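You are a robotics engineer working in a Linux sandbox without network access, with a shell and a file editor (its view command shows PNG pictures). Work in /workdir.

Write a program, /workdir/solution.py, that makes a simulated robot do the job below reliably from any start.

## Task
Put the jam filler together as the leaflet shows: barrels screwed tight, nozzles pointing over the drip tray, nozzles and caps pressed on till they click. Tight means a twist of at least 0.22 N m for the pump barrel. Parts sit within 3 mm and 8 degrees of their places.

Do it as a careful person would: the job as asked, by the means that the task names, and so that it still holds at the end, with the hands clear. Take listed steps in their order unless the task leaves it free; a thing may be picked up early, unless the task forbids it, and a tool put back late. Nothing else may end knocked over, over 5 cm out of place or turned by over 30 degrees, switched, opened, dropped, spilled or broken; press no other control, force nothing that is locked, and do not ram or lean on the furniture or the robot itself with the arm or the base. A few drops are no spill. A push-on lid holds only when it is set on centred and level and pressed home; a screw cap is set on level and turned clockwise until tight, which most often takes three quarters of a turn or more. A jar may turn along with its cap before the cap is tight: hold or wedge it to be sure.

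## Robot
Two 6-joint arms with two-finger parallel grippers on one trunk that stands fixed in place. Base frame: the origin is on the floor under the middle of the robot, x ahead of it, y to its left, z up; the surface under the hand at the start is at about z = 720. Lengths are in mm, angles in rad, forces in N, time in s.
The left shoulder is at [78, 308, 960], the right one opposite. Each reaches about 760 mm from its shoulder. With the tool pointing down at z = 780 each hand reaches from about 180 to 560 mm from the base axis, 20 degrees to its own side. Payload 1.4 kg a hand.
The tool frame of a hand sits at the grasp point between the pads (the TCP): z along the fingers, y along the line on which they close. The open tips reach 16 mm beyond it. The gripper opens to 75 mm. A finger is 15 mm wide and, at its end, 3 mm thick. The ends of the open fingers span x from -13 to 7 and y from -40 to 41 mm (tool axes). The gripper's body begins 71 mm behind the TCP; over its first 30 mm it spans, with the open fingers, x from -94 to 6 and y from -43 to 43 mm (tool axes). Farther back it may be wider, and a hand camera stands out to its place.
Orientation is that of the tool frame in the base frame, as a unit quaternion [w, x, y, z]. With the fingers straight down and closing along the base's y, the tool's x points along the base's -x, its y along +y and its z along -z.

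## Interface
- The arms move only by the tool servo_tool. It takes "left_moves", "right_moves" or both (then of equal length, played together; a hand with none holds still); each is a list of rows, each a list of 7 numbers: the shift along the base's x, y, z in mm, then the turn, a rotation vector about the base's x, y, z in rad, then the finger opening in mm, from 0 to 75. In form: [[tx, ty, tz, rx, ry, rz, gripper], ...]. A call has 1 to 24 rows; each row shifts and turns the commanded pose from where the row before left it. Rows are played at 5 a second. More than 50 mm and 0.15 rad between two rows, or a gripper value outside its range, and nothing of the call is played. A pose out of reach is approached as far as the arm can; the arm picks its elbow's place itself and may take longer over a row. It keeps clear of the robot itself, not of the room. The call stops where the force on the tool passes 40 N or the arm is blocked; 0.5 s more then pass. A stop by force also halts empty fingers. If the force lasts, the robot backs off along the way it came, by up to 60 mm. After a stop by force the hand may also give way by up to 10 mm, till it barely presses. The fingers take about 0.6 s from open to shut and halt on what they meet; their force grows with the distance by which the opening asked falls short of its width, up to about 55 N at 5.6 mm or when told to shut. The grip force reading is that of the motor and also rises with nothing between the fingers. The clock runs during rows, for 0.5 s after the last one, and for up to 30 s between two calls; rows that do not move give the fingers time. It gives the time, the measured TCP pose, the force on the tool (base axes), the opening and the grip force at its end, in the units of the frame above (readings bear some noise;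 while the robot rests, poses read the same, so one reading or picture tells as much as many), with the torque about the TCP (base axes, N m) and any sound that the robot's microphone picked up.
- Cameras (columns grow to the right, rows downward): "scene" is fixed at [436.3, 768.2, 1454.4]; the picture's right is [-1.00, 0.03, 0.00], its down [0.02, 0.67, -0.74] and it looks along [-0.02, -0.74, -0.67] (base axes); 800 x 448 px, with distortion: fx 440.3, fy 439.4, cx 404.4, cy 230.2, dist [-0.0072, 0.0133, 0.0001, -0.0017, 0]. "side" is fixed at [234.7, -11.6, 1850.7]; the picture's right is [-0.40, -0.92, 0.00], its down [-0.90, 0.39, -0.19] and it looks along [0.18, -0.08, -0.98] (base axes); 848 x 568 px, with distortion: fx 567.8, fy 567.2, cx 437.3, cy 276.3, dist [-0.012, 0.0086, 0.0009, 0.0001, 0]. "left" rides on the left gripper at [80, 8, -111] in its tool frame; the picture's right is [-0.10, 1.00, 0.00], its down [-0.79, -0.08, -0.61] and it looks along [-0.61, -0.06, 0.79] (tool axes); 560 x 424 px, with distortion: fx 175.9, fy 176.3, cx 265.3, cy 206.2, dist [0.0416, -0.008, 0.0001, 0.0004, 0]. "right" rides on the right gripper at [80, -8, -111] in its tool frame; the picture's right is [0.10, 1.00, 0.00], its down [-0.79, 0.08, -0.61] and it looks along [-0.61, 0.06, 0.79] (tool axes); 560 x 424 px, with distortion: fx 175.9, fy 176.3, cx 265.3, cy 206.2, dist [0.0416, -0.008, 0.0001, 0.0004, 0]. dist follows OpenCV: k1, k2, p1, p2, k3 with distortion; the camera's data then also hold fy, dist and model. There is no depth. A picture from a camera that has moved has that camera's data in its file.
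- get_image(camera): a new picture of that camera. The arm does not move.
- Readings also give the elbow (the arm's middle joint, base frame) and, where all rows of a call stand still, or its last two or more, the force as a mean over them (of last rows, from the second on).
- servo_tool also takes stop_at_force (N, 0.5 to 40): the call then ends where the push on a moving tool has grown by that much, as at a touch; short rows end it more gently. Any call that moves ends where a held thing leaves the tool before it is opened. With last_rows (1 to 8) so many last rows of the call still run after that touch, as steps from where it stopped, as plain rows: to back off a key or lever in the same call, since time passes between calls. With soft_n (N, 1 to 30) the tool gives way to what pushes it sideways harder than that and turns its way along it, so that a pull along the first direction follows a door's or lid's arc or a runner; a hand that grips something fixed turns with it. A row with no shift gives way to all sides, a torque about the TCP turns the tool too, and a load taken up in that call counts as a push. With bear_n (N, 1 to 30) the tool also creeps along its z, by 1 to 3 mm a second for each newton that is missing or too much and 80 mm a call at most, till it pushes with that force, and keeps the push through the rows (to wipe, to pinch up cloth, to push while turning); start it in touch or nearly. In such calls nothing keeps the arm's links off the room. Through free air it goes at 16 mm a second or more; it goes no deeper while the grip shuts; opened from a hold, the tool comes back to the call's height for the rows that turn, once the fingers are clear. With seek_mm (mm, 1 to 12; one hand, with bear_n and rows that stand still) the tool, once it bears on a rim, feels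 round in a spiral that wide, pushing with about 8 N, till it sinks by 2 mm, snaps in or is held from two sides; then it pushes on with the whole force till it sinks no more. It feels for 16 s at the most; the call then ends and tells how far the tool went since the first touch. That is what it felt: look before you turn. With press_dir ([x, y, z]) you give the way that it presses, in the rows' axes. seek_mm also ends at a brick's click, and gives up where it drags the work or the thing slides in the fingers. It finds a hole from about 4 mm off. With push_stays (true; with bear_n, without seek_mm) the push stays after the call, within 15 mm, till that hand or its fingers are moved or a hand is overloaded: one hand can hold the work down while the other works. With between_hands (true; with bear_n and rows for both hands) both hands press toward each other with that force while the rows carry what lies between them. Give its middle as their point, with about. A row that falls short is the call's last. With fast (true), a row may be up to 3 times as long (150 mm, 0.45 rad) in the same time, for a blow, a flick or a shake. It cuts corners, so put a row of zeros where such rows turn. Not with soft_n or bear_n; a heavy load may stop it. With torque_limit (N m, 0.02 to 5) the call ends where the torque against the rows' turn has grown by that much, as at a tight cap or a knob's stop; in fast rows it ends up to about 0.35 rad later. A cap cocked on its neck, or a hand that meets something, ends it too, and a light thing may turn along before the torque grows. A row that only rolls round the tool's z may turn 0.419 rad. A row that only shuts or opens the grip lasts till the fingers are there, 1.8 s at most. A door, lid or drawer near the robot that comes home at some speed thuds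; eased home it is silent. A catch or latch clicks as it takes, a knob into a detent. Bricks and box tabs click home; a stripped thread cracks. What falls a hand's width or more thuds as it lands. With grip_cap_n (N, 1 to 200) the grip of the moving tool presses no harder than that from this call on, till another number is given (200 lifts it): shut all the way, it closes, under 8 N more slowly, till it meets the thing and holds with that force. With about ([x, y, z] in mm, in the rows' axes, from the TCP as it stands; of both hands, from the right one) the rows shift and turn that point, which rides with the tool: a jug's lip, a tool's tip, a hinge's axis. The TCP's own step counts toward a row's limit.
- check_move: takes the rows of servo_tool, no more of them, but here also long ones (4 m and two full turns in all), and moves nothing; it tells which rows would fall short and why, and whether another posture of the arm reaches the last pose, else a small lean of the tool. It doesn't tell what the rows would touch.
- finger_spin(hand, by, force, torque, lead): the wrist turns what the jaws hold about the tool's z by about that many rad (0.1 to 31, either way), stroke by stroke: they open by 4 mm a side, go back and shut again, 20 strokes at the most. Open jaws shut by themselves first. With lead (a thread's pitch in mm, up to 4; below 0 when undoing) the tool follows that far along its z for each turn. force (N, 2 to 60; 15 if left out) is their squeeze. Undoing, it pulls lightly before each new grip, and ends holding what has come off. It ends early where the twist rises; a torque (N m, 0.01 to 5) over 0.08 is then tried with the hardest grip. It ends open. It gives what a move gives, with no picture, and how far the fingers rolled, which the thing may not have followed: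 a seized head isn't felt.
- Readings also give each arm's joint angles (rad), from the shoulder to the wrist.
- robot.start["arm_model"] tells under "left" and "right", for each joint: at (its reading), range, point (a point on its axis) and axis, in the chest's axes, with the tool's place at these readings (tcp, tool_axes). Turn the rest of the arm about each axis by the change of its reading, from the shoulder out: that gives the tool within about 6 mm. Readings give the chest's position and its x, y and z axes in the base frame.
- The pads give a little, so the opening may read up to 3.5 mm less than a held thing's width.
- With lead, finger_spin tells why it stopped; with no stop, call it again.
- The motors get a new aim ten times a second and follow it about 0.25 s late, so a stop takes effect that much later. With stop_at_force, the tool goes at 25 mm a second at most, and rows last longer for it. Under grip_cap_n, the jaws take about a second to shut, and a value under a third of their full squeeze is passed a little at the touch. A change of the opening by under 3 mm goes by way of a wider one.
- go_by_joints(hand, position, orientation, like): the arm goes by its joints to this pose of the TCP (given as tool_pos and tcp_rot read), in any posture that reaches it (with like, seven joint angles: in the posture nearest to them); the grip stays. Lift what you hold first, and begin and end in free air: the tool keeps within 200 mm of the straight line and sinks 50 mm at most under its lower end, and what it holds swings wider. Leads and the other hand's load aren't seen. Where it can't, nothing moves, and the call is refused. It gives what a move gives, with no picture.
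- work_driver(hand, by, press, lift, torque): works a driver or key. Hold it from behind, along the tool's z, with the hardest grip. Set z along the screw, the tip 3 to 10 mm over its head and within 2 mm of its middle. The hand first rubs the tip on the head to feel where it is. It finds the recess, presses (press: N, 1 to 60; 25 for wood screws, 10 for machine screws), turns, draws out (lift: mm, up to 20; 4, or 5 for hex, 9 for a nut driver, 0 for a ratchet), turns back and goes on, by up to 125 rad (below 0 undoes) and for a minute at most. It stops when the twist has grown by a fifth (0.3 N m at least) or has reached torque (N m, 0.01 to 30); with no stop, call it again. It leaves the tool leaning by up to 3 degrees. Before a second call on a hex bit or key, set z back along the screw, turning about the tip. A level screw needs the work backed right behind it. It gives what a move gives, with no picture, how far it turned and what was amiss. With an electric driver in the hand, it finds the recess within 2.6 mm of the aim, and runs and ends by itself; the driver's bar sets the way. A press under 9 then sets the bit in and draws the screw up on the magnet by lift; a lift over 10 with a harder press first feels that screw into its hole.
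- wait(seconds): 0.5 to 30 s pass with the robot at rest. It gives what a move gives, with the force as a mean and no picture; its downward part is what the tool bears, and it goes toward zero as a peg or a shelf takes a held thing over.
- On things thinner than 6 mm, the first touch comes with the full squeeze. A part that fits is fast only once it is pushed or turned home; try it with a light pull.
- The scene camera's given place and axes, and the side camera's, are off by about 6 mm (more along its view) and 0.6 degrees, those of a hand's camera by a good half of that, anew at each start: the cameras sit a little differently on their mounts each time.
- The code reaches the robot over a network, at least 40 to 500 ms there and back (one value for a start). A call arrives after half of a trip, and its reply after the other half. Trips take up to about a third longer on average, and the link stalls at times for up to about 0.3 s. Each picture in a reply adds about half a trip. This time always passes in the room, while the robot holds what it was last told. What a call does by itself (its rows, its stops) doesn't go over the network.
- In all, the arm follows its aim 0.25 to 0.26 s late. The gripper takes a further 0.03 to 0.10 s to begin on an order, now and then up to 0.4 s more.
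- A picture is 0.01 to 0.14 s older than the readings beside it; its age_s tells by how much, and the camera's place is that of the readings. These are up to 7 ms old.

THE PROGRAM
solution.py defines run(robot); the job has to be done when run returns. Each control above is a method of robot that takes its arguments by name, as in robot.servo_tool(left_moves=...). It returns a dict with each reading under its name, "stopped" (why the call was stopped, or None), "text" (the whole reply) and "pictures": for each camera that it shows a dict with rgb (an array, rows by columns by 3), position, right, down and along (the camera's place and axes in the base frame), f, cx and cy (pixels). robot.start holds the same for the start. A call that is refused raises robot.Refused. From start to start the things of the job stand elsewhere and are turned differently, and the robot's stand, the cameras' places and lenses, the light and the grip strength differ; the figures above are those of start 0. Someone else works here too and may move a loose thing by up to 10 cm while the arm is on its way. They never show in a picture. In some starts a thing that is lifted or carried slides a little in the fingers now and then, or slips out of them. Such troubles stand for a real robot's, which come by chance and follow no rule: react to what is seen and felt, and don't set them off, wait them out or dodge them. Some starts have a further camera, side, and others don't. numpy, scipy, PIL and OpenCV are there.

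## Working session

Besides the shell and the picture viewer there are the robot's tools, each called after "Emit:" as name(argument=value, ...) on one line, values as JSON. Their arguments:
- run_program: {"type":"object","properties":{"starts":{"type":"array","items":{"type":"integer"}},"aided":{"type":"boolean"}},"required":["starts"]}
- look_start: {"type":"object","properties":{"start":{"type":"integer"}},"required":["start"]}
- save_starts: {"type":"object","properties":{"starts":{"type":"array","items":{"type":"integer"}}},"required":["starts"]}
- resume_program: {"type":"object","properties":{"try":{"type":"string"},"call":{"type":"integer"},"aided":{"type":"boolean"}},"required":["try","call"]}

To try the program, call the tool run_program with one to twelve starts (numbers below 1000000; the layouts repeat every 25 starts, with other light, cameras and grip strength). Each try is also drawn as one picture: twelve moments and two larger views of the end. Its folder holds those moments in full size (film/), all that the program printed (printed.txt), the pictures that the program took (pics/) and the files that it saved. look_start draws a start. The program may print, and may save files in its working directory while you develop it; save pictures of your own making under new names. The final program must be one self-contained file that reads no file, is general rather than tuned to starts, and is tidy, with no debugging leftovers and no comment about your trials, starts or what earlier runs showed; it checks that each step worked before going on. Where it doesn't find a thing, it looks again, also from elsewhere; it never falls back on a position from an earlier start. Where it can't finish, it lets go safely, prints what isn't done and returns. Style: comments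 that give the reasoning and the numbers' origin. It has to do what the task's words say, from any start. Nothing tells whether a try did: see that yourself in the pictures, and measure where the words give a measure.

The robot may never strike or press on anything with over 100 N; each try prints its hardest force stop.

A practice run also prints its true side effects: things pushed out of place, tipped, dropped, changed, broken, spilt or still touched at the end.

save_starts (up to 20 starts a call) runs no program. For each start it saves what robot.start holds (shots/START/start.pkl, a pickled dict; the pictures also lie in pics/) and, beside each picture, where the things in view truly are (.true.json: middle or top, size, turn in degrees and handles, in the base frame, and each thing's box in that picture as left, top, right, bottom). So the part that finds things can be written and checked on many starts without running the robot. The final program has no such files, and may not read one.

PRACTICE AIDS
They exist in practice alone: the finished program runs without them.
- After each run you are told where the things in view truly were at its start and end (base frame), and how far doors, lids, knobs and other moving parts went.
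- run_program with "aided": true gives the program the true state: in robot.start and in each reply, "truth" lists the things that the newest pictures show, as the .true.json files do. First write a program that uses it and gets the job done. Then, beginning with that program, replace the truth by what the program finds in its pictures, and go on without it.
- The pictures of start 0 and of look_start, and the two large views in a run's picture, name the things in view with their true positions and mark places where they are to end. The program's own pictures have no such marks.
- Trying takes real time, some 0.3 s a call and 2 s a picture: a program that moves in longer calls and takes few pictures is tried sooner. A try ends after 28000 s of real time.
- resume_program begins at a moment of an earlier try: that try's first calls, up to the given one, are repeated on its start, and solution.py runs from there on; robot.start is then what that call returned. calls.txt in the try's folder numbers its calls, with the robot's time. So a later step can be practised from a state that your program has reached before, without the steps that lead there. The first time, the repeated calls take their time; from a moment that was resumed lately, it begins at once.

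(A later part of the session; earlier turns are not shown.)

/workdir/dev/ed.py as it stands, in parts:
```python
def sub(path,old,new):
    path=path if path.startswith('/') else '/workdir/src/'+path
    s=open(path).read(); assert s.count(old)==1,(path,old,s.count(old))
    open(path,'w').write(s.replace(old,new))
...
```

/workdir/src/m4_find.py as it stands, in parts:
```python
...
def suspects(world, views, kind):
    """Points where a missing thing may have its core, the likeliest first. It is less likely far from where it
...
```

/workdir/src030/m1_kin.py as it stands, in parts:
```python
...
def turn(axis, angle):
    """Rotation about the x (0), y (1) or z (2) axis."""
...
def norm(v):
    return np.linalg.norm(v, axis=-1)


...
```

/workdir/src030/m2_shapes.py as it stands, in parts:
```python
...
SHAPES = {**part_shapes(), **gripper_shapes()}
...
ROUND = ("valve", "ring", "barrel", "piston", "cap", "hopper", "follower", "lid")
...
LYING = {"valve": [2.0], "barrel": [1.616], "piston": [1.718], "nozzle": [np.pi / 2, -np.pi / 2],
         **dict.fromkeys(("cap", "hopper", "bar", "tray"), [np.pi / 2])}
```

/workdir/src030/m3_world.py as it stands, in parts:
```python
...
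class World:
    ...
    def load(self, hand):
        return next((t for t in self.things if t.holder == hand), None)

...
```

```bash
cd /workdir/src; cat m4_find.py; cat ../dev/t52.py
```

```text
from m3_world import *  #DEV


# --------------------------------------------------------------------------
# Finding things
# --------------------------------------------------------------------------

REACHABLE = (245.0, 830.0, -560.0, 700.0)       # the part of the table that is searched: x from, to, y from, to
GRID = 3.0                                      # mm; about a pixel or two in a view of the whole table
AMPLE = 25.0                                    # mm; more clearance than this is not worked out
STEEL_WORTH = 0.35                              # of an edge of steel, for which any clutter passes
HERE = np.zeros((1, 3))


def grid(xs, ys, z=0.0):
    return np.stack(np.meshgrid(xs, ys, [z], indexing="ij"), -1)[:, :, 0]


def cube(reach, step):
    return np.stack(np.meshgrid(*[np.arange(-reach, reach + step / 2, step)] * 3), -1).reshape(-1, 3)


def on_table(x, y, yaw=0.0):
    return shift(x, y, TABLE) @ turn(2, yaw)


def laid(kind, attitude):
    """The pose of a thing turned like that, with its middle over the origin and its lowest point at height 0."""
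    shape, pose = SHAPES[kind], shift(-attitude[:3, 3]) @ attitude
    return shift(*-apply(pose, shape.ball[0])[:2], -apply(pose, shape.corners)[:, 2].min()) @ pose


def sideways(kind, count):
    """The attitudes of a thing that lies on its side, at so many headings."""
    return [turn(2, 2 * np.pi * i / count) @ turn(0, roll) for roll in LYING.get(kind, ()) for i in range(count)]


def around(pose, reach):
    return pose[0, 3] - reach, pose[0, 3] + reach, pose[1, 3] - reach, pose[1, 3] + reach


def best_views(world, views, point, count):
    """The views that show this point largest."""
    def coarseness(view):
        eye = view.pose[:3, 3]
        shown = view.project(point)[1] and not world.hidden(eye, point[None], world.things + view.robot)[0]
        return norm(eye - point) / view.focal[0] + 9 * (not shown)

    return sorted(views, key=coarseness)[:count]


def edge_scores(world, views, thing, offsets=HERE, alone=False):
    """The share of the thing's outline that the views show, with the thing shifted by each offset.
    A very short outline proves little."""
    got, due, length = np.zeros((3, len(offsets)))
    for view in views:
        e = world.edges(view, [thing], alone)
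        stride = 1 + len(e.point) // 70
        for paint in np.unique(e.paint):
            pick = np.flatnonzero(e.paint == paint)[::stride]
            uv, seen = view.project(e.point[pick] + offsets[:, None])
            slope, normal = view.slopes(paint, uv), e.normal[pick].astype(np.float32)
            across = -(slope[..., 0] * normal[:, 0] + slope[..., 1] * normal[:, 1])
            along = np.abs(slope[..., 0] * normal[:, 1] - slope[..., 1] * normal[:, 0])
            clear = np.clip((np.abs(across) if paint == STEEL else across) - along, 0, None)
            worth, shown = STEEL_WORTH if paint == STEEL else 1, (0.3 + 0.7 * seen) @ e.weight[pick] * stride
            got += worth * (clear / (clear + 0.03)) @ e.weight[pick] * stride
            due += worth * shown
            length += shown
    return got / (due + 1e-9) * length / (length + 6)


def colour_votes(world, views, paint, points, against=0.1, backdrop=()):
    """For each point, how much the views that can see it agree that it has this paint, with so many votes against.
    A view has no vote where one of the backdrop's things lies behind the point."""
    got, due = np.zeros(len(points)), np.full(len(points), against)
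    for view in views:
        eye, (uv, seen) = view.pose[:3, 3], view.project(points)
        amount = view.colour(paint, uv)
        seen[seen] = ~world.hidden(eye, points[seen], world.things + view.robot)
        seen[seen] = ~world.hidden(eye, eye + 5 * (points[seen] - eye), backdrop)
        got += amount * seen
        due += seen
    return got / due


def by_colour(world, views, kind, area, count):
    """Places in the area where the kind's spots have their colour, and its surroundings have not."""
    shape = SHAPES[kind]
    pad = norm(shape.spots[:, :2]).max() + 20
    places = grid(np.arange(area[0] - pad, area[1] + pad, GRID), np.arange(area[2] - pad, area[3] + pad, GRID),
                  TABLE + shape.spots[0, 2])
    votes = np.vstack([colour_votes(world, views, shape.paint, rows.reshape(-1, 3)).reshape(rows.shape[:2])
                       for rows in np.array_split(places, 1 + places.size // 100000)]).astype(np.float32)
    half = int(pad / GRID)
    cells = grid(*[np.arange(-half, half + 1) * GRID] * 2)
    yaws = np.arange(1 if kind in ROUND else 48 if kind in ("rack", "nozzle") else 24) * np.pi / 24
    best, which = np.full(votes.shape, -1, np.float32), np.zeros(votes.shape)
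    for yaw in yaws:
        gap = norm(cells[:, :, None, :2] - apply(turn(2, yaw), shape.spots)[:, :2]).min(2)
        inside, outside = gap < GRID, (gap > 15) & (gap < 19)
        score = cv2.filter2D(votes, -1, inside / inside.sum() - 0.7 * outside / outside.sum())
        which[score > best], best = yaw, np.maximum(score, best)
    peaks = np.argwhere((best == cv2.dilate(best, np.ones((9, 9)))) & (best > 0.35))
    found = []
    for p in sorted(map(tuple, peaks), key=lambda p: -best[p]):
        (x, y, _), pose = places[p], on_table(*places[p][:2], which[p])
        if len(found) < count and area[0] <= x <= area[1] and area[2] <= y <= area[3] and not overlaps(world, Thing(kind, pose)):
            found.append((pose, best[p]))
    return found


def by_edges(world, views, kind, area, count, attitudes=(np.eye(4),)):
    """Places in the area where the kind's outline shows. The outline is drawn anew for each 100 mm tile."""
    found = []
    tile = grid(*[np.arange(-16, 17) * GRID] * 2)
    for x in np.arange(area[0] + 48, area[1] + 48, 33 * GRID):
        for y in np.arange(area[2] + 48, area[3] + 48, 33 * GRID):
            near = sorted(views, key=lambda v: norm(v.pose[:3, 3] - (x, y, TABLE)) / v.focal[0]
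                          + 9 * ~v.project(np.array([x, y, TABLE]))[1])[:4]
            for pose in on_table(x, y) @ attitudes:
                score = edge_scores(world, near, Thing(kind, pose), tile.reshape(-1, 3), True).reshape(tile.shape[:2])
                for p in map(tuple, np.argwhere(score == cv2.dilate(score, np.ones((11, 11))))):
                    found.append((shift(tile[p]) @ pose, score[p]))
    kept, middle = [], SHAPES[kind].ball[0]
    for pose, score in sorted(found, key=lambda f: -f[1])[:30 * count * len(attitudes)]:
        if len(kept) < count and all(norm(apply(pose - other, middle)) > 12 for other, _ in kept) and not overlaps(
                world, Thing(kind, pose)):
            kept.append((pose, score))
    return kept


def gaps(world, points, radii, things):
    """For each row of balls, its least distance from the things."""
    least = np.full(len(points), AMPLE)
    for thing in things:
        pose = world.pose(thing)
        middle, size = thing.shape.ball
        row, ball = np.nonzero(norm(points - apply(pose, middle)) < size + radii + AMPLE)
        if len(row):
            np.minimum.at(least, row, thing.shape.distance(apply(inv(pose), points[row, ball])) - radii[ball])
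    return least


def overlaps(world, thing):
    """Whether the thing would stand in something that is already known."""
    pose = world.pose(thing)
    inner = apply(pose, (thing.shape.corners - thing.shape.ball[0]) * 0.7 + thing.shape.ball[0])
    for other in world.things:
        back = inv(world.pose(other))
        if other is not thing and other.kind != "room" and other.holder not in HANDS and (
                other.shape.distance(apply(back, inner)).min() < -1
                or norm((back @ pose)[:3, 3]) < 15 and other.kind == thing.kind):
            return True
    return False


def refine(world, views, thing, reach):
    """The best score that the thing's outline gets near its pose, and the pose that gets it."""
    steps = np.arange(-reach, reach + 1, GRID / 2)
    offsets = grid(steps, steps).reshape(-1, 3)
    pose, own = world.pose(thing), thing.pose
    best = (-1.0, pose)
    for yaw in [0.0] if thing.kind in ROUND and lean_of(pose) < 0.1 else (0.0, -0.04, 0.04, -0.08, 0.08):
        turned = stepped(pose, np.array([0, 0, 0, 0, 0, yaw]))
        thing.pose = inv(world.pose(thing.holder)) @ turned
        score = edge_scores(world, views, thing, offsets)
        best = max(best, (score.max(), shift(offsets[score.argmax()]) @ turned), key=lambda b: b[0])
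    thing.pose = own
    return best


def candidates(world, views, kind, area, count):
    """Likely poses of upright things of this kind in the area, as (score, pose), the best first.
    The score is that of the outline, less where the colour is poor."""
    if len(SHAPES[kind].spots):
        rough = [(pose, min(colour + 0.2, 1)) for pose, colour in by_colour(world, views, kind, area, count + 3)]
    elif kind in ROUND:
        rough = [(pose, 1) for pose, _ in by_edges(world, views, kind, area, count + 8)]
    else:
        rough = [(pose, 1) for pose, _ in by_edges(world, views, kind, area, count + 2, turn(2, np.radians(range(-9, 10, 3))))]
    fine = [(*refine(world, views, Thing(kind, pose), 9), colour) for pose, colour in rough]
    return sorted(((score * colour, pose) for score, pose, colour in fine), key=lambda c: -c[0])


# ---- things that have fallen, and may lie any way on anything

def blobs(world, views, kind, count, height):
    """Points up to this height over the table that have the kind's paint and belong to nothing known,
    each with how much of that paint there is."""
    shape = SHAPES[kind]
    layer = grid(np.arange(*REACHABLE[:2], 4), np.arange(*REACHABLE[2:], 4), TABLE).reshape(-1, 3)
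    points = np.vstack([p[sum(view.colour(shape.paint, view.project(p)[0]) for view in views) > 1]
                        for p in (layer + z * UP for z in range(3, height, 5))])
    alike = [t for t in world.things if shape.paint in t.shape.edges[:, 16] and t.kind != "barrel"]
    points = points[(gaps(world, points[:, None], np.zeros(1), alike) > 5) & indoors(world, kind, points)]
    weight = np.clip(colour_votes(world, views, shape.paint, points, 0.7, alike) - 0.4, 0, None) ** 2
    found, size = [], 2 * norm(shape.spots - shape.core).max() + 15
    while weight.any() and len(found) < count:
        own = weight * (norm(points - points[weight.argmax()]) < size)
        found.append((own @ points / own.sum(), own.sum()))
        weight = weight - own
    return found


def indoors(world, kind, points):
    """At which points a thing could be without reaching into the leaflet, the tarts or the walls.
    Those are drawn some 12 mm too large."""
    girth = np.ptp(SHAPES[kind].corners, axis=0).min() / 2
    return gaps(world, points[:, None], np.array([girth]), [t for t in world.things if t.kind == "room"]) > -12


def support_gap(world, kind, pose):
    """How far a thing floats over whatever is nearest (below zero: how far it reaches into it)."""
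    corners = apply(pose, SHAPES[kind].corners)
    others = [t for t in world.things if t.kind != "room" and t.holder not in HANDS]
    return min(corners[:, 2].min() - TABLE, gaps(world, corners[None], np.zeros(len(corners)), others)[0])


def any_way_up(world, views, kind, point):
    """The score and the likeliest pose of a thing with its core near this point. All things that aren't round
    are long in x and come to rest with that about level, so a roll and a yaw will do to begin with."""
    shape, views = SHAPES[kind], best_views(world, views, point, 3)

    def best_of(poses, offsets, alone=False):
        for pose in poses:
            above = offsets[offsets[:, 2] + apply(pose, shape.corners)[:, 2].min() > TABLE - 2.5]
            if len(above):
                score = edge_scores(world, views, Thing(kind, pose), above, alone)
                yield score.max(), shift(above[score.argmax()]) @ pose

    # The steps are to move the farthest corner by some 6 mm, so that its edges are still met.
    step = np.clip(6 / norm(shape.corners - shape.core).max(), 0.13, 0.4)
    rolls = np.linspace(0, 2 * np.pi, 4 * int(np.pi / 2 / max(step, 0.26)), endpoint=False)
    # A ring is the same either way up. So a cap looks from above, and is then taken to be upright.
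    farthest = {"ring": 1.6, "cap": 2.0}.get(kind, 3.15)
    attitudes = np.vstack([turn(2, np.linspace(0, 2 * np.pi, int(2 * np.pi * (np.sin(roll) if kind in ROUND else 1) / step) + 1,
                                               endpoint=False)) @ turn(0, roll)
                           for roll in rolls if kind not in ROUND or roll < farthest])
    rough = sorted(best_of(shift(point) @ attitudes @ shift(-shape.core), cube(9, 3), True), key=lambda f: -f[0])
    fine = [(0.0, shift(point))]
    for _, pose in rough[:6]:
        for size in (0.7 * step, 0.3 * step):
            spins = [motion(np.r_[0, 0, 0, spin]) for spin in cube(size, size) if kind not in ROUND or abs(spin[2]) < 0.01]
            score, pose = max(best_of(pose @ shift(shape.core) @ spins @ shift(-shape.core), cube(3, 1.5)), key=lambda f: f[0])
        fine.append((score - 0.03 * max(abs(support_gap(world, kind, pose)) - 3, 0), pose))
    return max(fine, key=lambda f: f[0])


def suspects(world, views, kind):
    """Points where a missing thing may have its core, the likeliest first. It is less likely far from where it
    was lost; if it hasn't been seen yet, it still stands on the table."""
    shape, lost = SHAPES[kind], world.lost.get(kind)
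    if len(shape.spots):
        found = [(point, amount ** 0.2) for point, amount in blobs(world, views, kind, 8, 175 if lost is not None else 40)
                 if amount > 0.2]
    else:
        found = [(pose, score) for score, pose in candidates(world, views, kind, REACHABLE, 2)]
        if lost is not None:
            area = np.clip(around(lost, 240), np.repeat(REACHABLE[::2], 2), np.repeat(REACHABLE[1::2], 2))
            found += by_edges(world, views, kind, area, 30, np.array([laid(kind, a) for a in sideways(kind, 24)]))
        found = [(apply(pose, shape.core), score) for pose, score in found if score > 0.2]
    kept = []
    for point, _ in sorted(found, key=lambda f: -f[1] / (1 if lost is None else 1 + norm(f[0][:2] - lost[:2, 3]) / 600)):
        if indoors(world, kind, point[None])[0] and all(norm(point - other) > 15 for other in kept):
            kept.append(point)
    return kept
from t47 import *
def case(run,step,kind,near,lean=None):
    """the world at a hunt, with the part found anew"""
    f=[x for x in glob.glob(f'/workdir/runs/{run}/hunt_*_{kind}_1.pkl')][0]
    w,views,truth,kind,core=pickle.load(open(f,'rb'))
    for t in w.things: t.shape=SHAPES[t.kind]
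    for v in views: v.image=v.image.astype(np.float32)
    sc,pose=any_way_up(w,best_views(w,views,core,3),kind,core); pose,sp=settled(kind,pose); part=w.put(Thing(kind,pose),None,pose,sp)
    job,_=world_at(f'/workdir/runs/{run}',step); st=STEPS[step]; lo,rise=job.passage(st)
    base=[t for t in w.things if t.kind=='base'][0]; G=w.pose(base)@job.place(st,lo)
    return w,part,G,rise
def legs(w,part,G,rise,failed=[]):
    out=[]; t0=time.process_time()
    for leg in range(4):
        pl=plan_for(w,part,G,rise,failed)
        if not pl.hand: out.append('NONE'); break
        out.append(f"{pl.hand[0]} t{np.degrees(wrap(pl.grip.tilt)):.0f} w{pl.grip.width:.0f} c{pl.cost:.0f}"+('' if pl.stop is None else f" >{np.degrees(lean_of(pl.stop)):.0f}"))
        if pl.stop is None: break
        P=pl.stop if lean_of(pl.stop)>1 else on_table(*pl.stop[:2,3])
        if part.kind=='nozzle' and lean_of(P)>1.7: P=on_table(*P[:2,3],yaw_of(P))@laid('nozzle',turn(0,np.sign(P[2,1])*np.pi/2))
        w.put(part,None,P,FALLEN)
    return ' | '.join(out)+' %.0fs'%(time.process_time()-t0)
if __name__=='__main__':
    w,part,G,rise=case('027_start181',10,'piston',None); print(part.pose[:3,3],G[:3,3],rise)
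    pl=plan_for(w,part,G,rise,[]); print(pl.hand,pl.cost,np.degrees(pl.grip.tilt))
    for name,P in [('exact',np.eye(4))]+[(f'pitch{a}',shift(FINGERTIPS)@turn(1,np.radians(a))@shift(-FINGERTIPS)) for a in(-6,-3,3,6)]+[(f'x{a}',shift(a,0,0)) for a in(-4,4)]+[(f'z{a}',shift(0,0,a)) for a in(-4,4)]:
        g=Grip(pl.grip.pose@P,*pl.grip[1:]); S=Site(w,pl.hand,part,G,rise,[g],slack=4); print(name,np.isfinite(S.costs).sum(),S.costs.min().round(1),S.best(0,g.release)[0])
    for r,s,k in(('027_start182',11,'bar'),('027_start184',9,'piston'),('027_start178',2,'nozzle'),('027_start186',2,'nozzle'),('027_start195',2,'nozzle')):
        w,part,G,rise=case(r,s,k,None); print(r,k,part.pose[:3,3].round(),'lean %.0f'%np.degrees(lean_of(part.pose)),legs(w,part,G,rise),flush=True)
```

```bash
cd /workdir; grep -n "LYING" src/*.py; grep -n -i "hopper" src/m2_shapes.py src/m5_plan.py; ls runs/034_start313 runs/034_start308; grep -v "^   vantage\|valve\|mount" runs/034_start313/log.txt | cut -c1-220 | tail -50
```

```text
src/m2_shapes.py:321:LYING = {"valve": [2.0], "barrel": [1.616], "piston": [1.718], "nozzle": [np.pi / 2, -np.pi / 2],
src/m4_find.py:35:    return [turn(2, 2 * np.pi * i / count) @ turn(0, roll) for roll in LYING.get(kind, ()) for i in range(count)]
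src/m7_sight.py:28:    for roll in LYING.get(kind, ()) if kind in ROUND else ():
src/m2_shapes.py:167:HOPPER_SOCKET = (72.0, 0.0)
src/m2_shapes.py:168:# The rack has its origin under the hopper.
src/m2_shapes.py:179:                                 ((HOPPER_SOCKET,), 22.3, 17, 64)):
src/m2_shapes.py:255:    s = shapes["hopper"] = Shape()
src/m2_shapes.py:319:ROUND = ("valve", "ring", "barrel", "piston", "cap", "hopper", "follower", "lid")
src/m2_shapes.py:322:         **dict.fromkeys(("cap", "hopper", "bar", "tray"), [np.pi / 2])}
src/m5_plan.py:98:# the hopper by its spigot.
src/m5_plan.py:101:             "valve": [(0, 0, 0, -1, 22.6)], "hopper": [(0, 0, 0, 2.5, 32.4)]}
src/m5_plan.py:105:    """The hopper is wider than the jaws, so it is pinched by its wall (2.5 mm thick, out to a radius of 45, up to 118):
src/m5_plan.py:126:    out = [grip for tilt in np.radians([-20, -15, *usual]) for grip in rim_grips(tilt)] if kind == "hopper" else []
src/m5_plan.py:140:    """The way in which open fingers leave a part: upward, but the hopper by its mouth, however that lies."""
src/m5_plan.py:141:    return pose[:3, 2] if part.kind == "hopper" and grip.width < 10 else UP
runs/034_start308:
calls.pkl
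calls.txt
cp_14.pkl
film
film.png
hunt_104_hopper_1.pkl
hunt_111_hopper_1.pkl
hunt_116_hopper_1.pkl
hunt_121_hopper_1.pkl
hunt_135_hopper_0.pkl
hunt_141_hopper_1.pkl
hunt_178_hopper_0.pkl
hunt_186_hopper_1.pkl
hunt_192_hopper_1.pkl
hunt_207_hopper_0.pkl
hunt_214_hopper_1.pkl
hunt_270_hopper_0.pkl
hunt_280_hopper_1.pkl
hunt_285_hopper_1.pkl
hunt_291_hopper_1.pkl
hunt_299_hopper_1.pkl
hunt_313_hopper_0.pkl
hunt_319_hopper_1.pkl
hunt_51_hopper_0.pkl
hunt_57_hopper_1.pkl
hunt_61_hopper_1.pkl
hunt_76_hopper_0.pkl
hunt_82_hopper_1.pkl
hunt_97_hopper_0.pkl
log.txt
moves.pkl
pics
printed.txt
solution.py

runs/034_start313:
calls.pkl
calls.txt
cp_14.pkl
film
film.png
hunt_107_hopper_0.pkl
hunt_112_hopper_1.pkl
hunt_116_hopper_1.pkl
hunt_130_hopper_0.pkl
hunt_134_hopper_1.pkl
hunt_139_hopper_1.pkl
hunt_152_hopper_0.pkl
hunt_157_hopper_1.pkl
hunt_161_hopper_1.pkl
hunt_177_hopper_0.pkl
hunt_181_hopper_1.pkl
hunt_49_hopper_0.pkl
hunt_53_hopper_1.pkl
hunt_67_hopper_0.pkl
hunt_71_hopper_1.pkl
hunt_76_hopper_1.pkl
hunt_89_hopper_0.pkl
hunt_94_hopper_1.pkl
log.txt
moves.pkl
pics
printed.txt
solution.py
132    vantage right [ 369.3 -133.4  874. ] 0 True
134    vantage right [ 370.4 -145.   874. ] 0 True
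134    close hopper fallen 0.30 standing [0.25]
134    enter hopper 190/0.37 lean 0 [ 368.2 -116.4  779. ] 
137    vantage right [337.4 -61.7 874. ] 0 True
139    vantage right [341.  -72.9 874. ] 0 True
139    close hopper fallen 0.33 standing [0.22]
139    enter hopper 316/0.47 lean 73 [325.7 -84.4 772.4] 
139 TROUBLE (surveyed) [([560.0, -245.0, 772.0], [696.0, 849.0], 46)]
139 ### 14 hopper right tilt 25 cost 3.3 at [334.8 -28.8 754.8] lean 73 
141   LOW hopper part 93/0.15 filler 0.73/105 L0 refined 0.34 [4.5 3. ] 
141 TROUBLE the hopper isn't where it was [([560.0, -245.0, 772.0], [696.0, 849.0], 46)]
148    vantage right [ 340.1 -280.   960. ] 0 True
150    vantage right [ 430.1 -110.   935. ] 0 True
152    vantage right [ 430.1 -340.   930. ] 0 True
152    trace base 0.63
152    trace rack 0.49
152    enter hopper 211/0.18 lean 1 [ 532.7 -104.8  823.5] 
152    enter hopper 163/0.13 lean 1 [ 577.  -324.6  786.6] 
152    suspects hopper [[350.0, -124.0, 765.0], [356.0, -142.0, 765.0], [332.0, -133.0, 765.0], [326.0, -181.0, 765.0], [293.0, -133.0, 765.0]]
155    vantage right [ 362.9 -115.9  874. ] 0 True
157    vantage right [ 364.6 -127.5  874. ] 0 True
157    close hopper fallen 0.29 standing [0.24]
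157    enter hopper 194/0.38 lean 0 [351.  -94.  778.9] 
159    vantage right [ 369.3 -134.6  874. ] 0 True
161    vantage right [ 370.3 -146.3  874. ] 0 True
161    close hopper fallen 0.33 standing [0.25]
161    enter hopper 274/0.56 lean 98 [ 349.  -137.6  770.6] 
161 TROUBLE (surveyed) [([560.0, -245.0, 772.0], [696.0, 849.0], 46)]
161 ### 14 hopper right tilt 60 cost 5.7 at [ 346.7 -196.   778.4] lean 98 
164   LOW hopper part 63/0.15 filler 0.85/144 L0 refined 0.30 [24.  10.5] 
164 TROUBLE the hopper isn't where it was [([560.0, -245.0, 772.0], [696.0, 849.0], 46)]
171    vantage left [429.9 110.1 924.9] 0 True
175    vantage right [ 430.1 -110.   935. ] 0 True
177    vantage right [ 590. -120.  930.] 0 True
177    trace base 0.64
177    trace rack 0.44
177    traced rack 0.49 [0. 0. 0. 0. 0. 0.]
177    enter hopper 177/0.15 lean 1 [ 532.9 -104.   824.4] 
177    enter hopper 170/0.12 lean 1 [ 576.5 -324.6  786.3] 
177    suspects hopper [[296.0, -244.0, 765.0], [317.0, -280.0, 765.0], [281.0, -283.0, 765.0], [338.0, -196.0, 765.0], [356.0, -142.0, 765.0]]
179    vantage right [ 310.7 -240.9  874. ] 0 True
181    vantage right [ 308.7 -252.4  874. ] 0 True
181    close hopper fallen 0.28 standing [0.31]
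181    enter hopper 176/0.47 lean 0 [ 367.3 -175.2  779. ] 
181 TROUBLE (surveyed) [([560.0, -245.0, 772.0], [696.0, 849.0], 46)]
181 ### 14 hopper left tilt 40 cost 1.2 at [ 367.3 -175.2  720. ] lean 0 
187   LOW hopper part 88/0.21 filler 0.78/69 L0 refined 0.21 [-7.5  3. ] 
187 TROUBLE the hopper isn't where it was [([560.0, -245.0, 772.0], [696.0, 849.0], 46)]
192 END 0
```

```bash
cd /workdir; grep -v "^   vantage\|valve\|mount\|find " runs/034_start308/log.txt | cut -c1-220 | tail -60; cat dev/sol_dev.py
```

```text
230    trace base 0.68
230    trace rack 0.53
230 TROUBLE (surveyed) [([678.0, -82.0, 769.0], [695.0, 843.0], 52)]
230 ### 14 hopper left tilt 280 cost 8.7 at [729.3 116.5 774.1] lean 91 STOP [381.1 450.5 765. ] lean 90
236      . [[1.2, -1.1, 0.6]] 
236     home 1 [[1.2, -1.1, 0.6]] [ 0.9 -0.8  0.4] q3 1.09
238      . [[0.4, -0.7, -0.4]] 
238     home 1 [[0.4, -0.7, -0.4]] [ 1.2 -1.3  0.1] q3 1.11
240 TROUBLE the hopper wasn't gripped as meant [([678.0, -82.0, 769.0], [695.0, 843.0], 52)]
248    vantage left [589.9 110.1 919.9] 0 True
250    vantage left [609.9 340.  919.9] 0 True
255    vantage right [ 590.1 -120.   930.1] 0 True
255    trace base 0.72
255    trace rack 0.54
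255    weak hopper 214/0.40 
255 TROUBLE (surveyed) [([678.0, -82.0, 769.0], [695.0, 843.0], 52)]
255 ### 14 hopper left tilt 290 cost 9.4 at [730.3 116.4 773.7] lean 91 STOP [381.1 450.5 765. ] lean 90
258   LOW hopper part 69/0.38 filler 0.84/27 L0 refined 0.46 [15.  19.5] 
258 TROUBLE the hopper isn't where it was [([678.0, -82.0, 769.0], [695.0, 843.0], 52)]
265    vantage left [589.9 110.  919.9] 0 True
267    vantage left [609.9 340.  919.9] 0 True
270    vantage left [429.9 110.1 924.9] 0 True
270    trace base 0.69
270    trace rack 0.57
270    enter hopper 209/0.26 lean 1 [588.   54.9 822.7] 
270    enter hopper 124/0.27 lean 1 [ 628.7 -162.6  784.7] 
270    suspects hopper [[607.0, -89.0, 765.0], [503.0, 444.0, 779.0], [274.0, 133.0, 779.0], [274.0, 540.0, 779.0], [254.0, 528.0, 779.0]]
273    vantage right [589.  -96.2 873. ] 0 True
280    vantage left [570.4 -62.8 867.7] 0 True
280    close hopper fallen 0.24 standing [0.23]
282    vantage left [503.1 444.  889.4] 0 True
285    vantage left [503.3 443.2 889.4] 0 True
285    close hopper fallen 0.18 standing [0.16]
289    vantage right [272.5 130.9 889.5] 0 True
291    vantage right [271.3 132.3 889.5] 0 True
291    close hopper fallen 0.23 standing [0.21]
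296    vantage left [272.3 554.4 888. ] 0 True
299    vantage left [288.4 540.1 888. ] 0 True
299    close hopper fallen 0.21 standing [0.19]
301    vantage left [439.9 400.  924.9] 0 True
303    vantage left [339.9 330.  960. ] 0 True
306    vantage right [ 590.  -120.   930.1] 0 True
308    vantage right [ 430.1 -110.   935.1] 0 True
310    vantage right [ 430.1 -340.   930.1] 0 True
313    vantage right [ 340.1 -280.   960.1] 0 True
313    trace base 0.68
313    trace rack 0.64
313    enter hopper 744/0.30 lean 1 [587.8  55.2 822.9] 
313    enter hopper 618/0.24 lean 1 [ 628.5 -163.3  784.1] 
313    suspects hopper [[714.0, 170.0, 779.0], [714.0, 62.0, 779.0], [714.0, 32.0, 779.0], [659.0, 7.0, 779.0], [714.0, 103.0, 779.0]]
317    vantage left [670.6 179.2 882.1] 0 True
319    vantage left [637.4 207.4 882.1] 0 True
319    close hopper fallen 0.38 standing [0.32]
319    enter hopper 231/0.67 lean 83 [728.1 167.4 774.1] 
319 TROUBLE (surveyed) [([678.0, -82.0, 769.0], [695.0, 843.0], 52)]
319 ### 14 hopper left tilt 60 cost 5.0 at [735.7 109.3 766.7] lean 83 
321   LOW hopper part 56/0.45 filler 0.00/0 L0 refined 0.46 [3.  4.5] 
322    gone? None hopper 24/0.25 0.13 
322 TROUBLE the hopper isn't where it was [([678.0, -82.0, 769.0], [695.0, 843.0], 52)]
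327 END 0
import sys; sys.path[:0]=['/workdir/src','/workdir/dev']
from rig import *
cv2.setNumThreads(1)
def run(robot):
    job=Job(Tap(robot)); job.run(); job.arms.robot.log('END',len(job.fitted),'cpu',time.process_time())
```

```bash
cd /workdir; sed -n 250,268p src/m2_shapes.py; sed -n 312,323p src/m2_shapes.py; sed -n 90,145p src/m5_plan.py; cat dev/t47.py | head -20
```

```text
    s = shapes["cap"] = Shape(DARK)
    s.tube(DARK, 11.3, 0, 21.5, radius=3)
    s.spots = circle(5, 11, 5)

    s = shapes["hopper"] = Shape()
    s.tube(STEEL, 16.2, 0, 18.5, show="side foot")
    s.tube(STEEL, 24, 23, 33, show="")
    s.tube(STEEL, 35, 31, 42, show="")
    s.flanks(STEEL, (0, 0, 18.5), (0, 0, 41.5), 16.2, 45)
    s.tube(STEEL, 45, 41.5, 118, 42.5, crease=0.3)

    s = shapes["follower"] = Shape(GREEN)
    s.tube(GREEN, 40.3, 0, 4.3, show="top foot")
    s.tube(GREEN, 4.9, 4, 43, show="side", trust=0.3)
    s.tube(GREEN, 8.4, 43, 59.6, radius=1.5)
    s.spots = circle(33, 2, 12)

    s = shapes["lid"] = Shape(BLUE)
        s.tube(STEEL, 60, 860, 1000, at=shoulder(hand)[:2], show="")
    return shapes


SHAPES = {**part_shapes(), **gripper_shapes()}
KINDS = list(SHAPES)
FIXTURES = ("base", "rack")
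ROUND = ("valve", "ring", "barrel", "piston", "cap", "hopper", "follower", "lid")
# How far a thing is rolled about its x when it rests on its side, as follows from its outline.
LYING = {"valve": [2.0], "barrel": [1.616], "piston": [1.718], "nozzle": [np.pi / 2, -np.pi / 2],
         **dict.fromkeys(("cap", "hopper", "bar", "tray"), [np.pi / 2])}
    "barrel": [(0, 0, 0, 42, 41.5)],
    "piston": [(0, 0, 0, 58, 14)],
    "bar": [(0, 0, 0, 10, 20.4), (0, 0, np.pi / 2, 11.5, 62)],
    "cap": [(0, 0, 0, 6, 22.6)],
    "follower": [(0, 0, 0, 44, 16.8)],
    "lid": [(0, 0, 0, 15, 18.6)],
}
# Further holds for a part that lies: a nozzle with one finger over its spout or by its stem, a valve by its disc,
# the hopper by its spigot.
ODD_HOLDS = {"nozzle": [(0, 0, h, 28.5, 20.4) for h in np.radians([-90, -75, 75, 90])]
             + [(0, 0, h, -3, 10) for h in np.radians([-90, 90])],
             "valve": [(0, 0, 0, -1, 22.6)], "hopper": [(0, 0, 0, 2.5, 32.4)]}


def rim_grips(tilt):
    """The hopper is wider than the jaws, so it is pinched by its wall (2.5 mm thick, out to a radius of 45, up to 118):
    27 mm deep, or as deep as the finger spans no more than 40 mm of the rim. The flat pad meets the round wall
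    at both ends of that chord, so the chord is centred, and its sagitta adds to the width."""
    levels, backs, _ = np.array(FINGER[::-1], float).T
    outline = apply(tool(0, tilt), np.array([(x, 0, z) for z in range(-50, 17) for x in (7, np.interp(z, levels, backs))]))
    tip = outline[:, 2].min()
    for depth in range(27, 14, -1):
        chord = outline[outline[:, 2] < tip + depth, 0]
        if np.ptp(chord) < 40:
            width, middle = 2.5 + np.ptp(chord) ** 2 / (8 * 42.5), (chord.min() + chord.max()) / 2
            return [Grip(shift(-middle, side * (45 - width / 2), 118 - depth - tip) @ tool(0, tilt),
                         width, width + 19, width + 13, tilt) for side in (-1, 1)]
    return []


@lru_cache
def grips(kind, odd=False):
    """The arms reach the filler only with the tool leaning forward, so each hold comes in many tilts; with odd,
    in all in which the part is not in the gripper's way. The lowest corner of the fingertips, which lies 7 mm
    beside and 6 mm beyond the pads' middle, stays at the hold's height."""
    usual = range(-10, 66, 5)
    out = [grip for tilt in np.radians([-20, -15, *usual]) for grip in rim_grips(tilt)] if kind == "hopper" else []
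    for x, y, heading, height, width in HOLDS.get(kind, []) + ODD_HOLDS.get(kind, []) * odd:
        for tilt in np.radians([*usual, *range(70, 350, 10)] if odd else usual):
            pads = shift(x, y, height + max(7 * abs(np.sin(tilt)) + 6 * np.cos(tilt), 6))
            pose = pads @ turn(2, heading) @ tool(0, tilt) @ shift(-FINGERTIPS)
            gripper = np.vstack([finger_balls(round(width)), body_balls("left")])[:, :3]
            if not odd or SHAPES[kind].distance(apply(pose, gripper)).min() > -1.5:
                out.append(Grip(pose, width, min(width + 19, 75), width + 9, tilt))
    if odd and kind == "cap":       # and by its ends
        out += [Grip(shift(0, 0, 10.7) @ turn(0, side) @ shift(-FINGERTIPS), 21.5, 40, 30, side) for side in (-1.571, 1.571)]
    return out


def way_out(part, pose, grip):
    """The way in which open fingers leave a part: upward, but the hopper by its mouth, however that lies."""
    return pose[:3, 2] if part.kind == "hopper" and grip.width < 10 else UP


def twins(kind):
    """The turns about its axis that leave a part as it was."""
"""synthetic: plans for lying parts"""
from replay import *
def world_at(d,step):
    job,n,_=pickle.load(open(f'{d}/cp_{step}.pkl','rb')); w=job.world; w.__dict__.setdefault('lost',{})
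    for t in w.things: t.shape=SHAPES[t.kind]
    w.parking={h:parking(w,h,np.array([436,768,1454.])) for h in HANDS}
    job.fitted={STEPS[i]:p for i,p in enumerate(job.fitted.values())}; return job,w
if __name__=='__main__':
  rng=np.random.default_rng(int(sys.argv[1])); N=int(sys.argv[2])
  for step in map(int,sys.argv[3:]):
    st=STEPS[step]; D=sorted(os.path.dirname(f) for f in glob.glob(f'/workdir/runs/02[34]*/cp_{step}.pkl'))
    print(st.kind,len(grips(st.kind,True)))
    for k in range(N):
        d=D[rng.integers(len(D))]; job,w=world_at(d,step); lo,rise=job.passage(st); G=job.goal(st,lo)
        L=[t for t in job.sight.loose() if t.kind==st.kind]; part=L[rng.integers(len(L))]; a=w.pose(part)[:2,3]
        for _ in range(200):
            p=a+rng.uniform(0,.8)*(G[:2,3]-a)+rng.normal(size=2)*30; roll=rng.choice(LYING[st.kind]) if rng.random()<.85 or st.kind not in('cap','barrel','nozzle') else np.pi
            P=on_table(*p,rng.uniform(0,6.28))@laid(st.kind,turn(0,roll)); c=apply(P,part.shape.corners)
            if p[0]>280 and gaps(w,c[None],np.zeros(len(c)),[t for t in w.things if t is not part])[0]>1: break
        w.put(part,None,P,FALLEN); t0=time.process_time(); out=[]
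```

```bash
cd /workdir; ls runs/*/hunt_*_hopper_0.pkl | wc -l; ls runs/*/hunt_*_hopper_0.pkl | awk -F/ '{print $2}' | uniq -c; grep -n "sideways" src/*.py; grep -n "def keep" -A8 dev/rig.py; grep -h -A2 "close hopper" runs/03[0-4]*/log.txt runs/02[5-9]*/log.txt | grep "close hopper\|enter hopper" | cut -c1-150 | head -90
```

```text
28
      2 026_start175
      2 026_start176
      1 031_start238
      4 031_start246
      2 033_start242
      1 034_start300
      8 034_start308
      7 034_start313
      1 034_start317
src/m3_world.py:94:        sideways = (normal[:, ::-1] * (0.7, -0.7))[:, None]
src/m3_world.py:95:        profile = (lookup(self.image, line + sideways) + lookup(self.image, line - sideways)) / 2
src/m4_find.py:33:def sideways(kind, count):
src/m4_find.py:261:            found += by_edges(world, views, kind, area, 30, np.array([laid(kind, a) for a in sideways(kind, 24)]))
src/m5_plan.py:250:        attitudes = sideways(part.kind, 12) if lying else uprights(part.kind, yaw_of(goal))
src/m8_job.py:128:        attitudes = uprights(part.kind, yaw_of(world.pose(part))) + sideways(part.kind, 12)
25:    def keep(s,w,views,kind,core=None):
26-        import copy
27-        if os.getcwd().startswith('/tmp/rp'): return
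28-        last=w.__dict__.pop('last',None); K=[(v,v.maps,v.image) for v in views]
29-        for v in views: v.maps={}; v.image=v.image.astype(np.float16)
30-        pickle.dump((w,views,s.truth,kind,core),open(f'hunt_{s.n}_{kind}_{int(core is not None)}.pkl','wb'))
31-        for v,m,i in K: v.maps,v.image=m,i
32-    def true(s,kind,T):
33-        mid=apply(T,SHAPES[kind].ball[0]); C=[t for t in s.truth or [] if NAME.get(t['name'])==kind and norm(np.array(t['centre'])-mid)<30]
705    close hopper fallen 0.57 standing [0.24]
705    enter hopper 262/0.89 lean 92 [ 503.  -313.5  772.5] d[-4.  -3.5] z-2 tilt92
696    close hopper fallen 0.36 standing [0.3]
696    enter hopper 205/0.46 lean 0 [434.3  12.9 779. ] 
718    close hopper fallen 0.63 standing [0.21]
718    enter hopper 278/0.98 lean 98 [ 537.8 -168.4  772.5] d[-3.8  2.4] z-8 tilt98
752    close hopper fallen 0.65 standing [0.21]
752    enter hopper 242/1.00 lean 83 [ 574.5 -181.   773.9] d[-4.5  3. ] z-12 tilt84
799    close hopper fallen 0.64 standing [0.22]
799    enter hopper 245/0.99 lean 82 [ 579.  -178.8  774.7] d[-5.   2.8] z-11 tilt82
769    close hopper fallen 0.59 standing [0.21]
769    enter hopper 244/0.99 lean 90 [599.  -60.4 773.7] d[-6.   0.4] z4 tilt90
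813    close hopper fallen 0.41 standing [0.22]
813    enter hopper 235/0.64 lean 90 [349.5 346.5 765.2] d[-1.5  1.5] z-7 tilt90
55    close hopper fallen 0.44 standing [0.21]
55    enter hopper 247/0.70 lean 52 [ 649.6 -191.4  768.4] d[-3.6  3.4] z-30 tilt52
57    close hopper fallen 0.25 standing [0.17]
61    close hopper fallen 0.22 standing [0.19]
82    close hopper fallen 0.41 standing [0.31]
82    enter hopper 227/0.62 lean 105 [724.3 119.6 782.4] 
104    close hopper fallen 0.21 standing [0.21]
111    close hopper fallen 0.21 standing [0.16]
116    close hopper fallen 0.21 standing [0.19]
121    close hopper fallen 0.19 standing [0.18]
141    close hopper fallen 0.40 standing [0.32]
141    enter hopper 203/0.52 lean 104 [729.1 101.3 775.4] 
186    close hopper fallen 0.21 standing [0.21]
192    close hopper fallen 0.20 standing [0.16]
214    close hopper fallen 0.37 standing [0.31]
214    enter hopper 239/0.78 lean 90 [730.3 162.6 773.3] 
280    close hopper fallen 0.24 standing [0.23]
285    close hopper fallen 0.18 standing [0.16]
291    close hopper fallen 0.23 standing [0.21]
299    close hopper fallen 0.21 standing [0.19]
319    close hopper fallen 0.38 standing [0.32]
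319    enter hopper 231/0.67 lean 83 [728.1 167.4 774.1] 
53    close hopper fallen 0.30 standing [0.18]
53    enter hopper 273/0.45 lean 70 [357.5 -94.2 762.2] 
71    close hopper fallen 0.29 standing [0.24]
71    enter hopper 187/0.34 lean 0 [345.7 -97.4 779. ] 
76    close hopper fallen 0.31 standing [0.23]
76    enter hopper 304/0.45 lean 80 [346.2 -98.1 777.5] 
94    close hopper fallen 0.32 standing [0.24]
94    enter hopper 231/0.42 lean 83 [ 341.5 -112.7  775.4] 
112    close hopper fallen 0.30 standing [0.26]
112    enter hopper 187/0.37 lean 0 [346.9 -93.8 778.9] 
116    close hopper fallen 0.34 standing [0.24]
116    enter hopper 311/0.48 lean 77 [325.  -86.5 776.4] 
134    close hopper fallen 0.30 standing [0.25]
134    enter hopper 190/0.37 lean 0 [ 368.2 -116.4  779. ] 
139    close hopper fallen 0.33 standing [0.22]
139    enter hopper 316/0.47 lean 73 [325.7 -84.4 772.4] 
157    close hopper fallen 0.29 standing [0.24]
157    enter hopper 194/0.38 lean 0 [351.  -94.  778.9] 
161    close hopper fallen 0.33 standing [0.25]
161    enter hopper 274/0.56 lean 98 [ 349.  -137.6  770.6] 
181    close hopper fallen 0.28 standing [0.31]
181    enter hopper 176/0.47 lean 0 [ 367.3 -175.2  779. ] 
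55    close hopper fallen 0.49 standing [0.29]
55    enter hopper 248/0.72 lean 90 [701.7 -78.7 764.6] d[-2.7 -0.3] z-19 tilt90
161    close hopper fallen 0.48 standing [0.34]
161    enter hopper 98/0.78 lean 81 [753.7  10.9 764.6] 
218    close hopper fallen 0.48 standing [0.34]
218    enter hopper 103/0.74 lean 85 [750.7  11.7 767.5] 
315    close hopper fallen 0.22 standing [0.27]
320    close hopper fallen 0.36 standing [0.33]
320    enter hopper 3/1.08 lean 0 [827.3 -84.3 779. ] 
326    close hopper fallen 0.37 standing [0.29]
326    enter hopper 127/0.52 lean 91 [747.3  25.8 766.1] 
382    close hopper fallen 0.36 standing [0.3]
382    enter hopper 104/0.47 lean 85 [ 760.7 -160.8  768.5] 
```

```bash
cd /workdir; cp -r src src034; cd dev; cat > e20.py <<'EOF'
from ed import *
sub('m2_shapes.py','''         **dict.fromkeys(("cap", "hopper", "bar", "tray"), [np.pi / 2])}''','''         **dict.fromkeys(("cap", "hopper", "bar", "tray"), [np.pi / 2])}
RESTING = {**LYING, "hopper": [np.pi / 2, 0.92]}    # a fallen hopper may also rest on its cone, though barely''')
sub('m4_find.py','''def sideways(kind, count):
    """The attitudes of a thing that lies on its side, at so many headings."""
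    return [turn(2, 2 * np.pi * i / count) @ turn(0, roll) for roll in LYING.get(kind, ()) for i in range(count)]''',
'''def sideways(kind, count, rolls=LYING):
    """The attitudes of a thing that lies on its side, at so many headings."""
    return [turn(2, 2 * np.pi * i / count) @ turn(0, roll) for roll in rolls.get(kind, ()) for i in range(count)]''')
sub('m4_find.py','for a in sideways(kind, 24)]))','for a in sideways(kind, 24, RESTING)]))')
sub('m7_sight.py','for roll in LYING.get(kind, ()) if kind in ROUND else ():','for roll in RESTING.get(kind, ()) if kind in ROUND else ():')
EOF
python e20.py; cat > t65.py <<'EOF'
from t47 import *
for f in sorted(glob.glob('/workdir/runs/*/hunt_*_hopper_0.pkl'),key=lambda f:(f.split('/')[3],int(f.split('_')[-3]))):
    if sys.argv[1:] and not any(a in f for a in sys.argv[1:]): continue
    w,views,truth,kind,core=pickle.load(open(f,'rb'))
    for t in w.things: t.shape=SHAPES[t.kind]
    for v in views: v.image=v.image.astype(np.float32)
    T=[t for t in truth or [] if NAME.get(t['name'])=='hopper']
    t0=time.process_time(); S=suspects(w,views,'hopper')
    c=np.array(T[0]['centre']) if T else None
    d=[int(norm(p[:2]-c[:2])) for p in S] if T else None
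    print(f.split('/')[3],f.split('/')[4],len(views),c,'lost',None if w.lost.get('hopper') is None else w.lost['hopper'][:3,3].round(),d and d[:12],len(S),'%.0fs'%(time.process_time()-t0),flush=True)
EOF
export OMP_NUM_THREADS=1 OPENBLAS_NUM_THREADS=1; (python t65.py 034_start308 026_ 034_start300 > /tmp/a.txt 2>&1 &  python t65.py 034_start313 031_ 034_start317 > /tmp/b.txt 2>&1; wait); cat /tmp/a.txt /tmp/b.txt; sed -n 20,60p ../src/m2_shapes.py | grep -n "core" ; grep -n "def core" -A6 ../src/m2_shapes.py
```

```text
026_start175 hunt_152_hopper_0.pkl 4 [ 640. -176.  768.] lost [ 619. -115.  837.] [247, 265] 2 36s
026_start175 hunt_209_hopper_0.pkl 4 [ 640. -176.  768.] lost [769. -45. 756.] [524, 532, 324, 514, 654] 5 24s
026_start176 hunt_311_hopper_0.pkl 4 [563. -92. 816.] lost [589. -49. 822.] [332, 140, 133, 150, 301, 166, 277, 172, 143, 319, 240, 284] 16 26s
026_start176 hunt_378_hopper_0.pkl 4 [ 700. -121.  772.] lost [766. -14. 767.] [3, 460, 424, 341, 429, 476, 416, 417, 395, 526, 483] 11 25s
034_start300 hunt_50_hopper_0.pkl 4 [ 646. -188.  769.] lost [ 644. -245.  837.] [4, 266, 275, 252, 233, 252, 628] 7 28s
034_start308 hunt_51_hopper_0.pkl 4 [678. -82. 769.] lost [629. -64. 839.] [7, 532, 740] 3 24s
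034_start308 hunt_76_hopper_0.pkl 14 [678. -82. 769.] lost [629. -64. 839.] [7, 204, 253, 266, 370] 5 25s
034_start308 hunt_97_hopper_0.pkl 4 [678. -82. 769.] lost [712. 174. 798.] [455, 553, 740, 651] 4 20s
034_start308 hunt_135_hopper_0.pkl 18 [678. -82. 769.] lost [712. 174. 798.] [201, 78] 2 22s
034_start308 hunt_178_hopper_0.pkl 4 [678. -82. 769.] lost [730. 159. 789.] [7, 457, 553] 3 19s
034_start308 hunt_207_hopper_0.pkl 14 [678. -82. 769.] lost [730. 159. 789.] [255, 5] 2 19s
034_start308 hunt_270_hopper_0.pkl 4 [678. -82. 769.] lost [730. 118. 774.] [5, 70, 553, 458, 741, 742] 6 19s
034_start308 hunt_313_hopper_0.pkl 18 [678. -82. 769.] lost [730. 118. 774.] [188, 5, 255, 149, 120, 91] 6 23s
031_start238 hunt_701_hopper_0.pkl 4 [ 499. -317.  773.] lost [ 581. -317.  771.] [7, 32, 223, 258, 229, 239, 969] 7 35s
031_start246 hunt_692_hopper_0.pkl 4 [ 534. -166.  773.] lost [629. -63. 827.] [181, 637, 806] 3 33s
031_start246 hunt_713_hopper_0.pkl 4 [ 534. -166.  773.] lost [436.  16. 720.] [224, 10, 34, 260, 168, 51, 315, 33, 68, 47, 31, 144] 17 29s
031_start246 hunt_747_hopper_0.pkl 4 [ 570. -178.  775.] lost [ 603. -173.  944.] [13, 35, 21, 49, 25, 200, 230, 212, 827] 9 29s
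031_start246 hunt_795_hopper_0.pkl 4 [ 574. -176.  775.] lost [ 550. -231.  808.] [12, 25, 45, 27, 34, 196, 213, 661] 8 25s
034_start313 hunt_49_hopper_0.pkl 4 [ 560. -245.  772.] lost [ 530. -140.  821.] [7, 32, 24, 258, 234, 27, 79, 225, 69, 460] 10 22s
034_start313 hunt_67_hopper_0.pkl 4 [ 560. -245.  772.] lost [365. -38. 742.] [277, 256, 273, 4, 244, 260, 244, 225, 256, 242, 322, 28] 24 17s
034_start313 hunt_89_hopper_0.pkl 4 [ 560. -245.  772.] lost [ 403. -107.  767.] [6, 259, 262, 248, 290, 274, 238, 29, 219, 260, 77, 23] 13 27s
034_start313 hunt_107_hopper_0.pkl 4 [ 560. -245.  772.] lost [ 283. -110.  768.] [259, 257, 289, 249, 247, 236, 259, 275, 238, 266, 259, 219] 23 13s
034_start313 hunt_130_hopper_0.pkl 4 [ 560. -245.  772.] lost [330. -30. 763.] [277, 256, 273, 4, 229, 291, 268, 272, 242, 254, 263, 322] 26 21s
034_start313 hunt_152_hopper_0.pkl 4 [ 560. -245.  772.] lost [333. -28. 755.] [257, 278, 274, 242, 5, 228, 270, 254, 242, 267, 229, 256] 19 17s
034_start313 hunt_177_hopper_0.pkl 4 [ 560. -245.  772.] lost [ 346. -196.  779.] [6, 264, 245, 284, 243, 257, 281, 237, 227, 270, 244, 265] 25 16s
034_start317 hunt_50_hopper_0.pkl 4 [699. -79. 765.] lost [600.  29. 827.] [4, 41, 14, 371, 349, 509, 626, 541] 8 24s
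105:    def core(self):
106-        """The middle of what is painted, or else of the whole."""
107-        return self.spots.mean(0) if len(self.spots) else self.ball[0]
108-
109-    def outline(self, eye):
110-        """For an eye in the shape's frame: the edge points, their tangents and outward normals,
111-        paints and weights, and which of them are outline rather than crease."""
```

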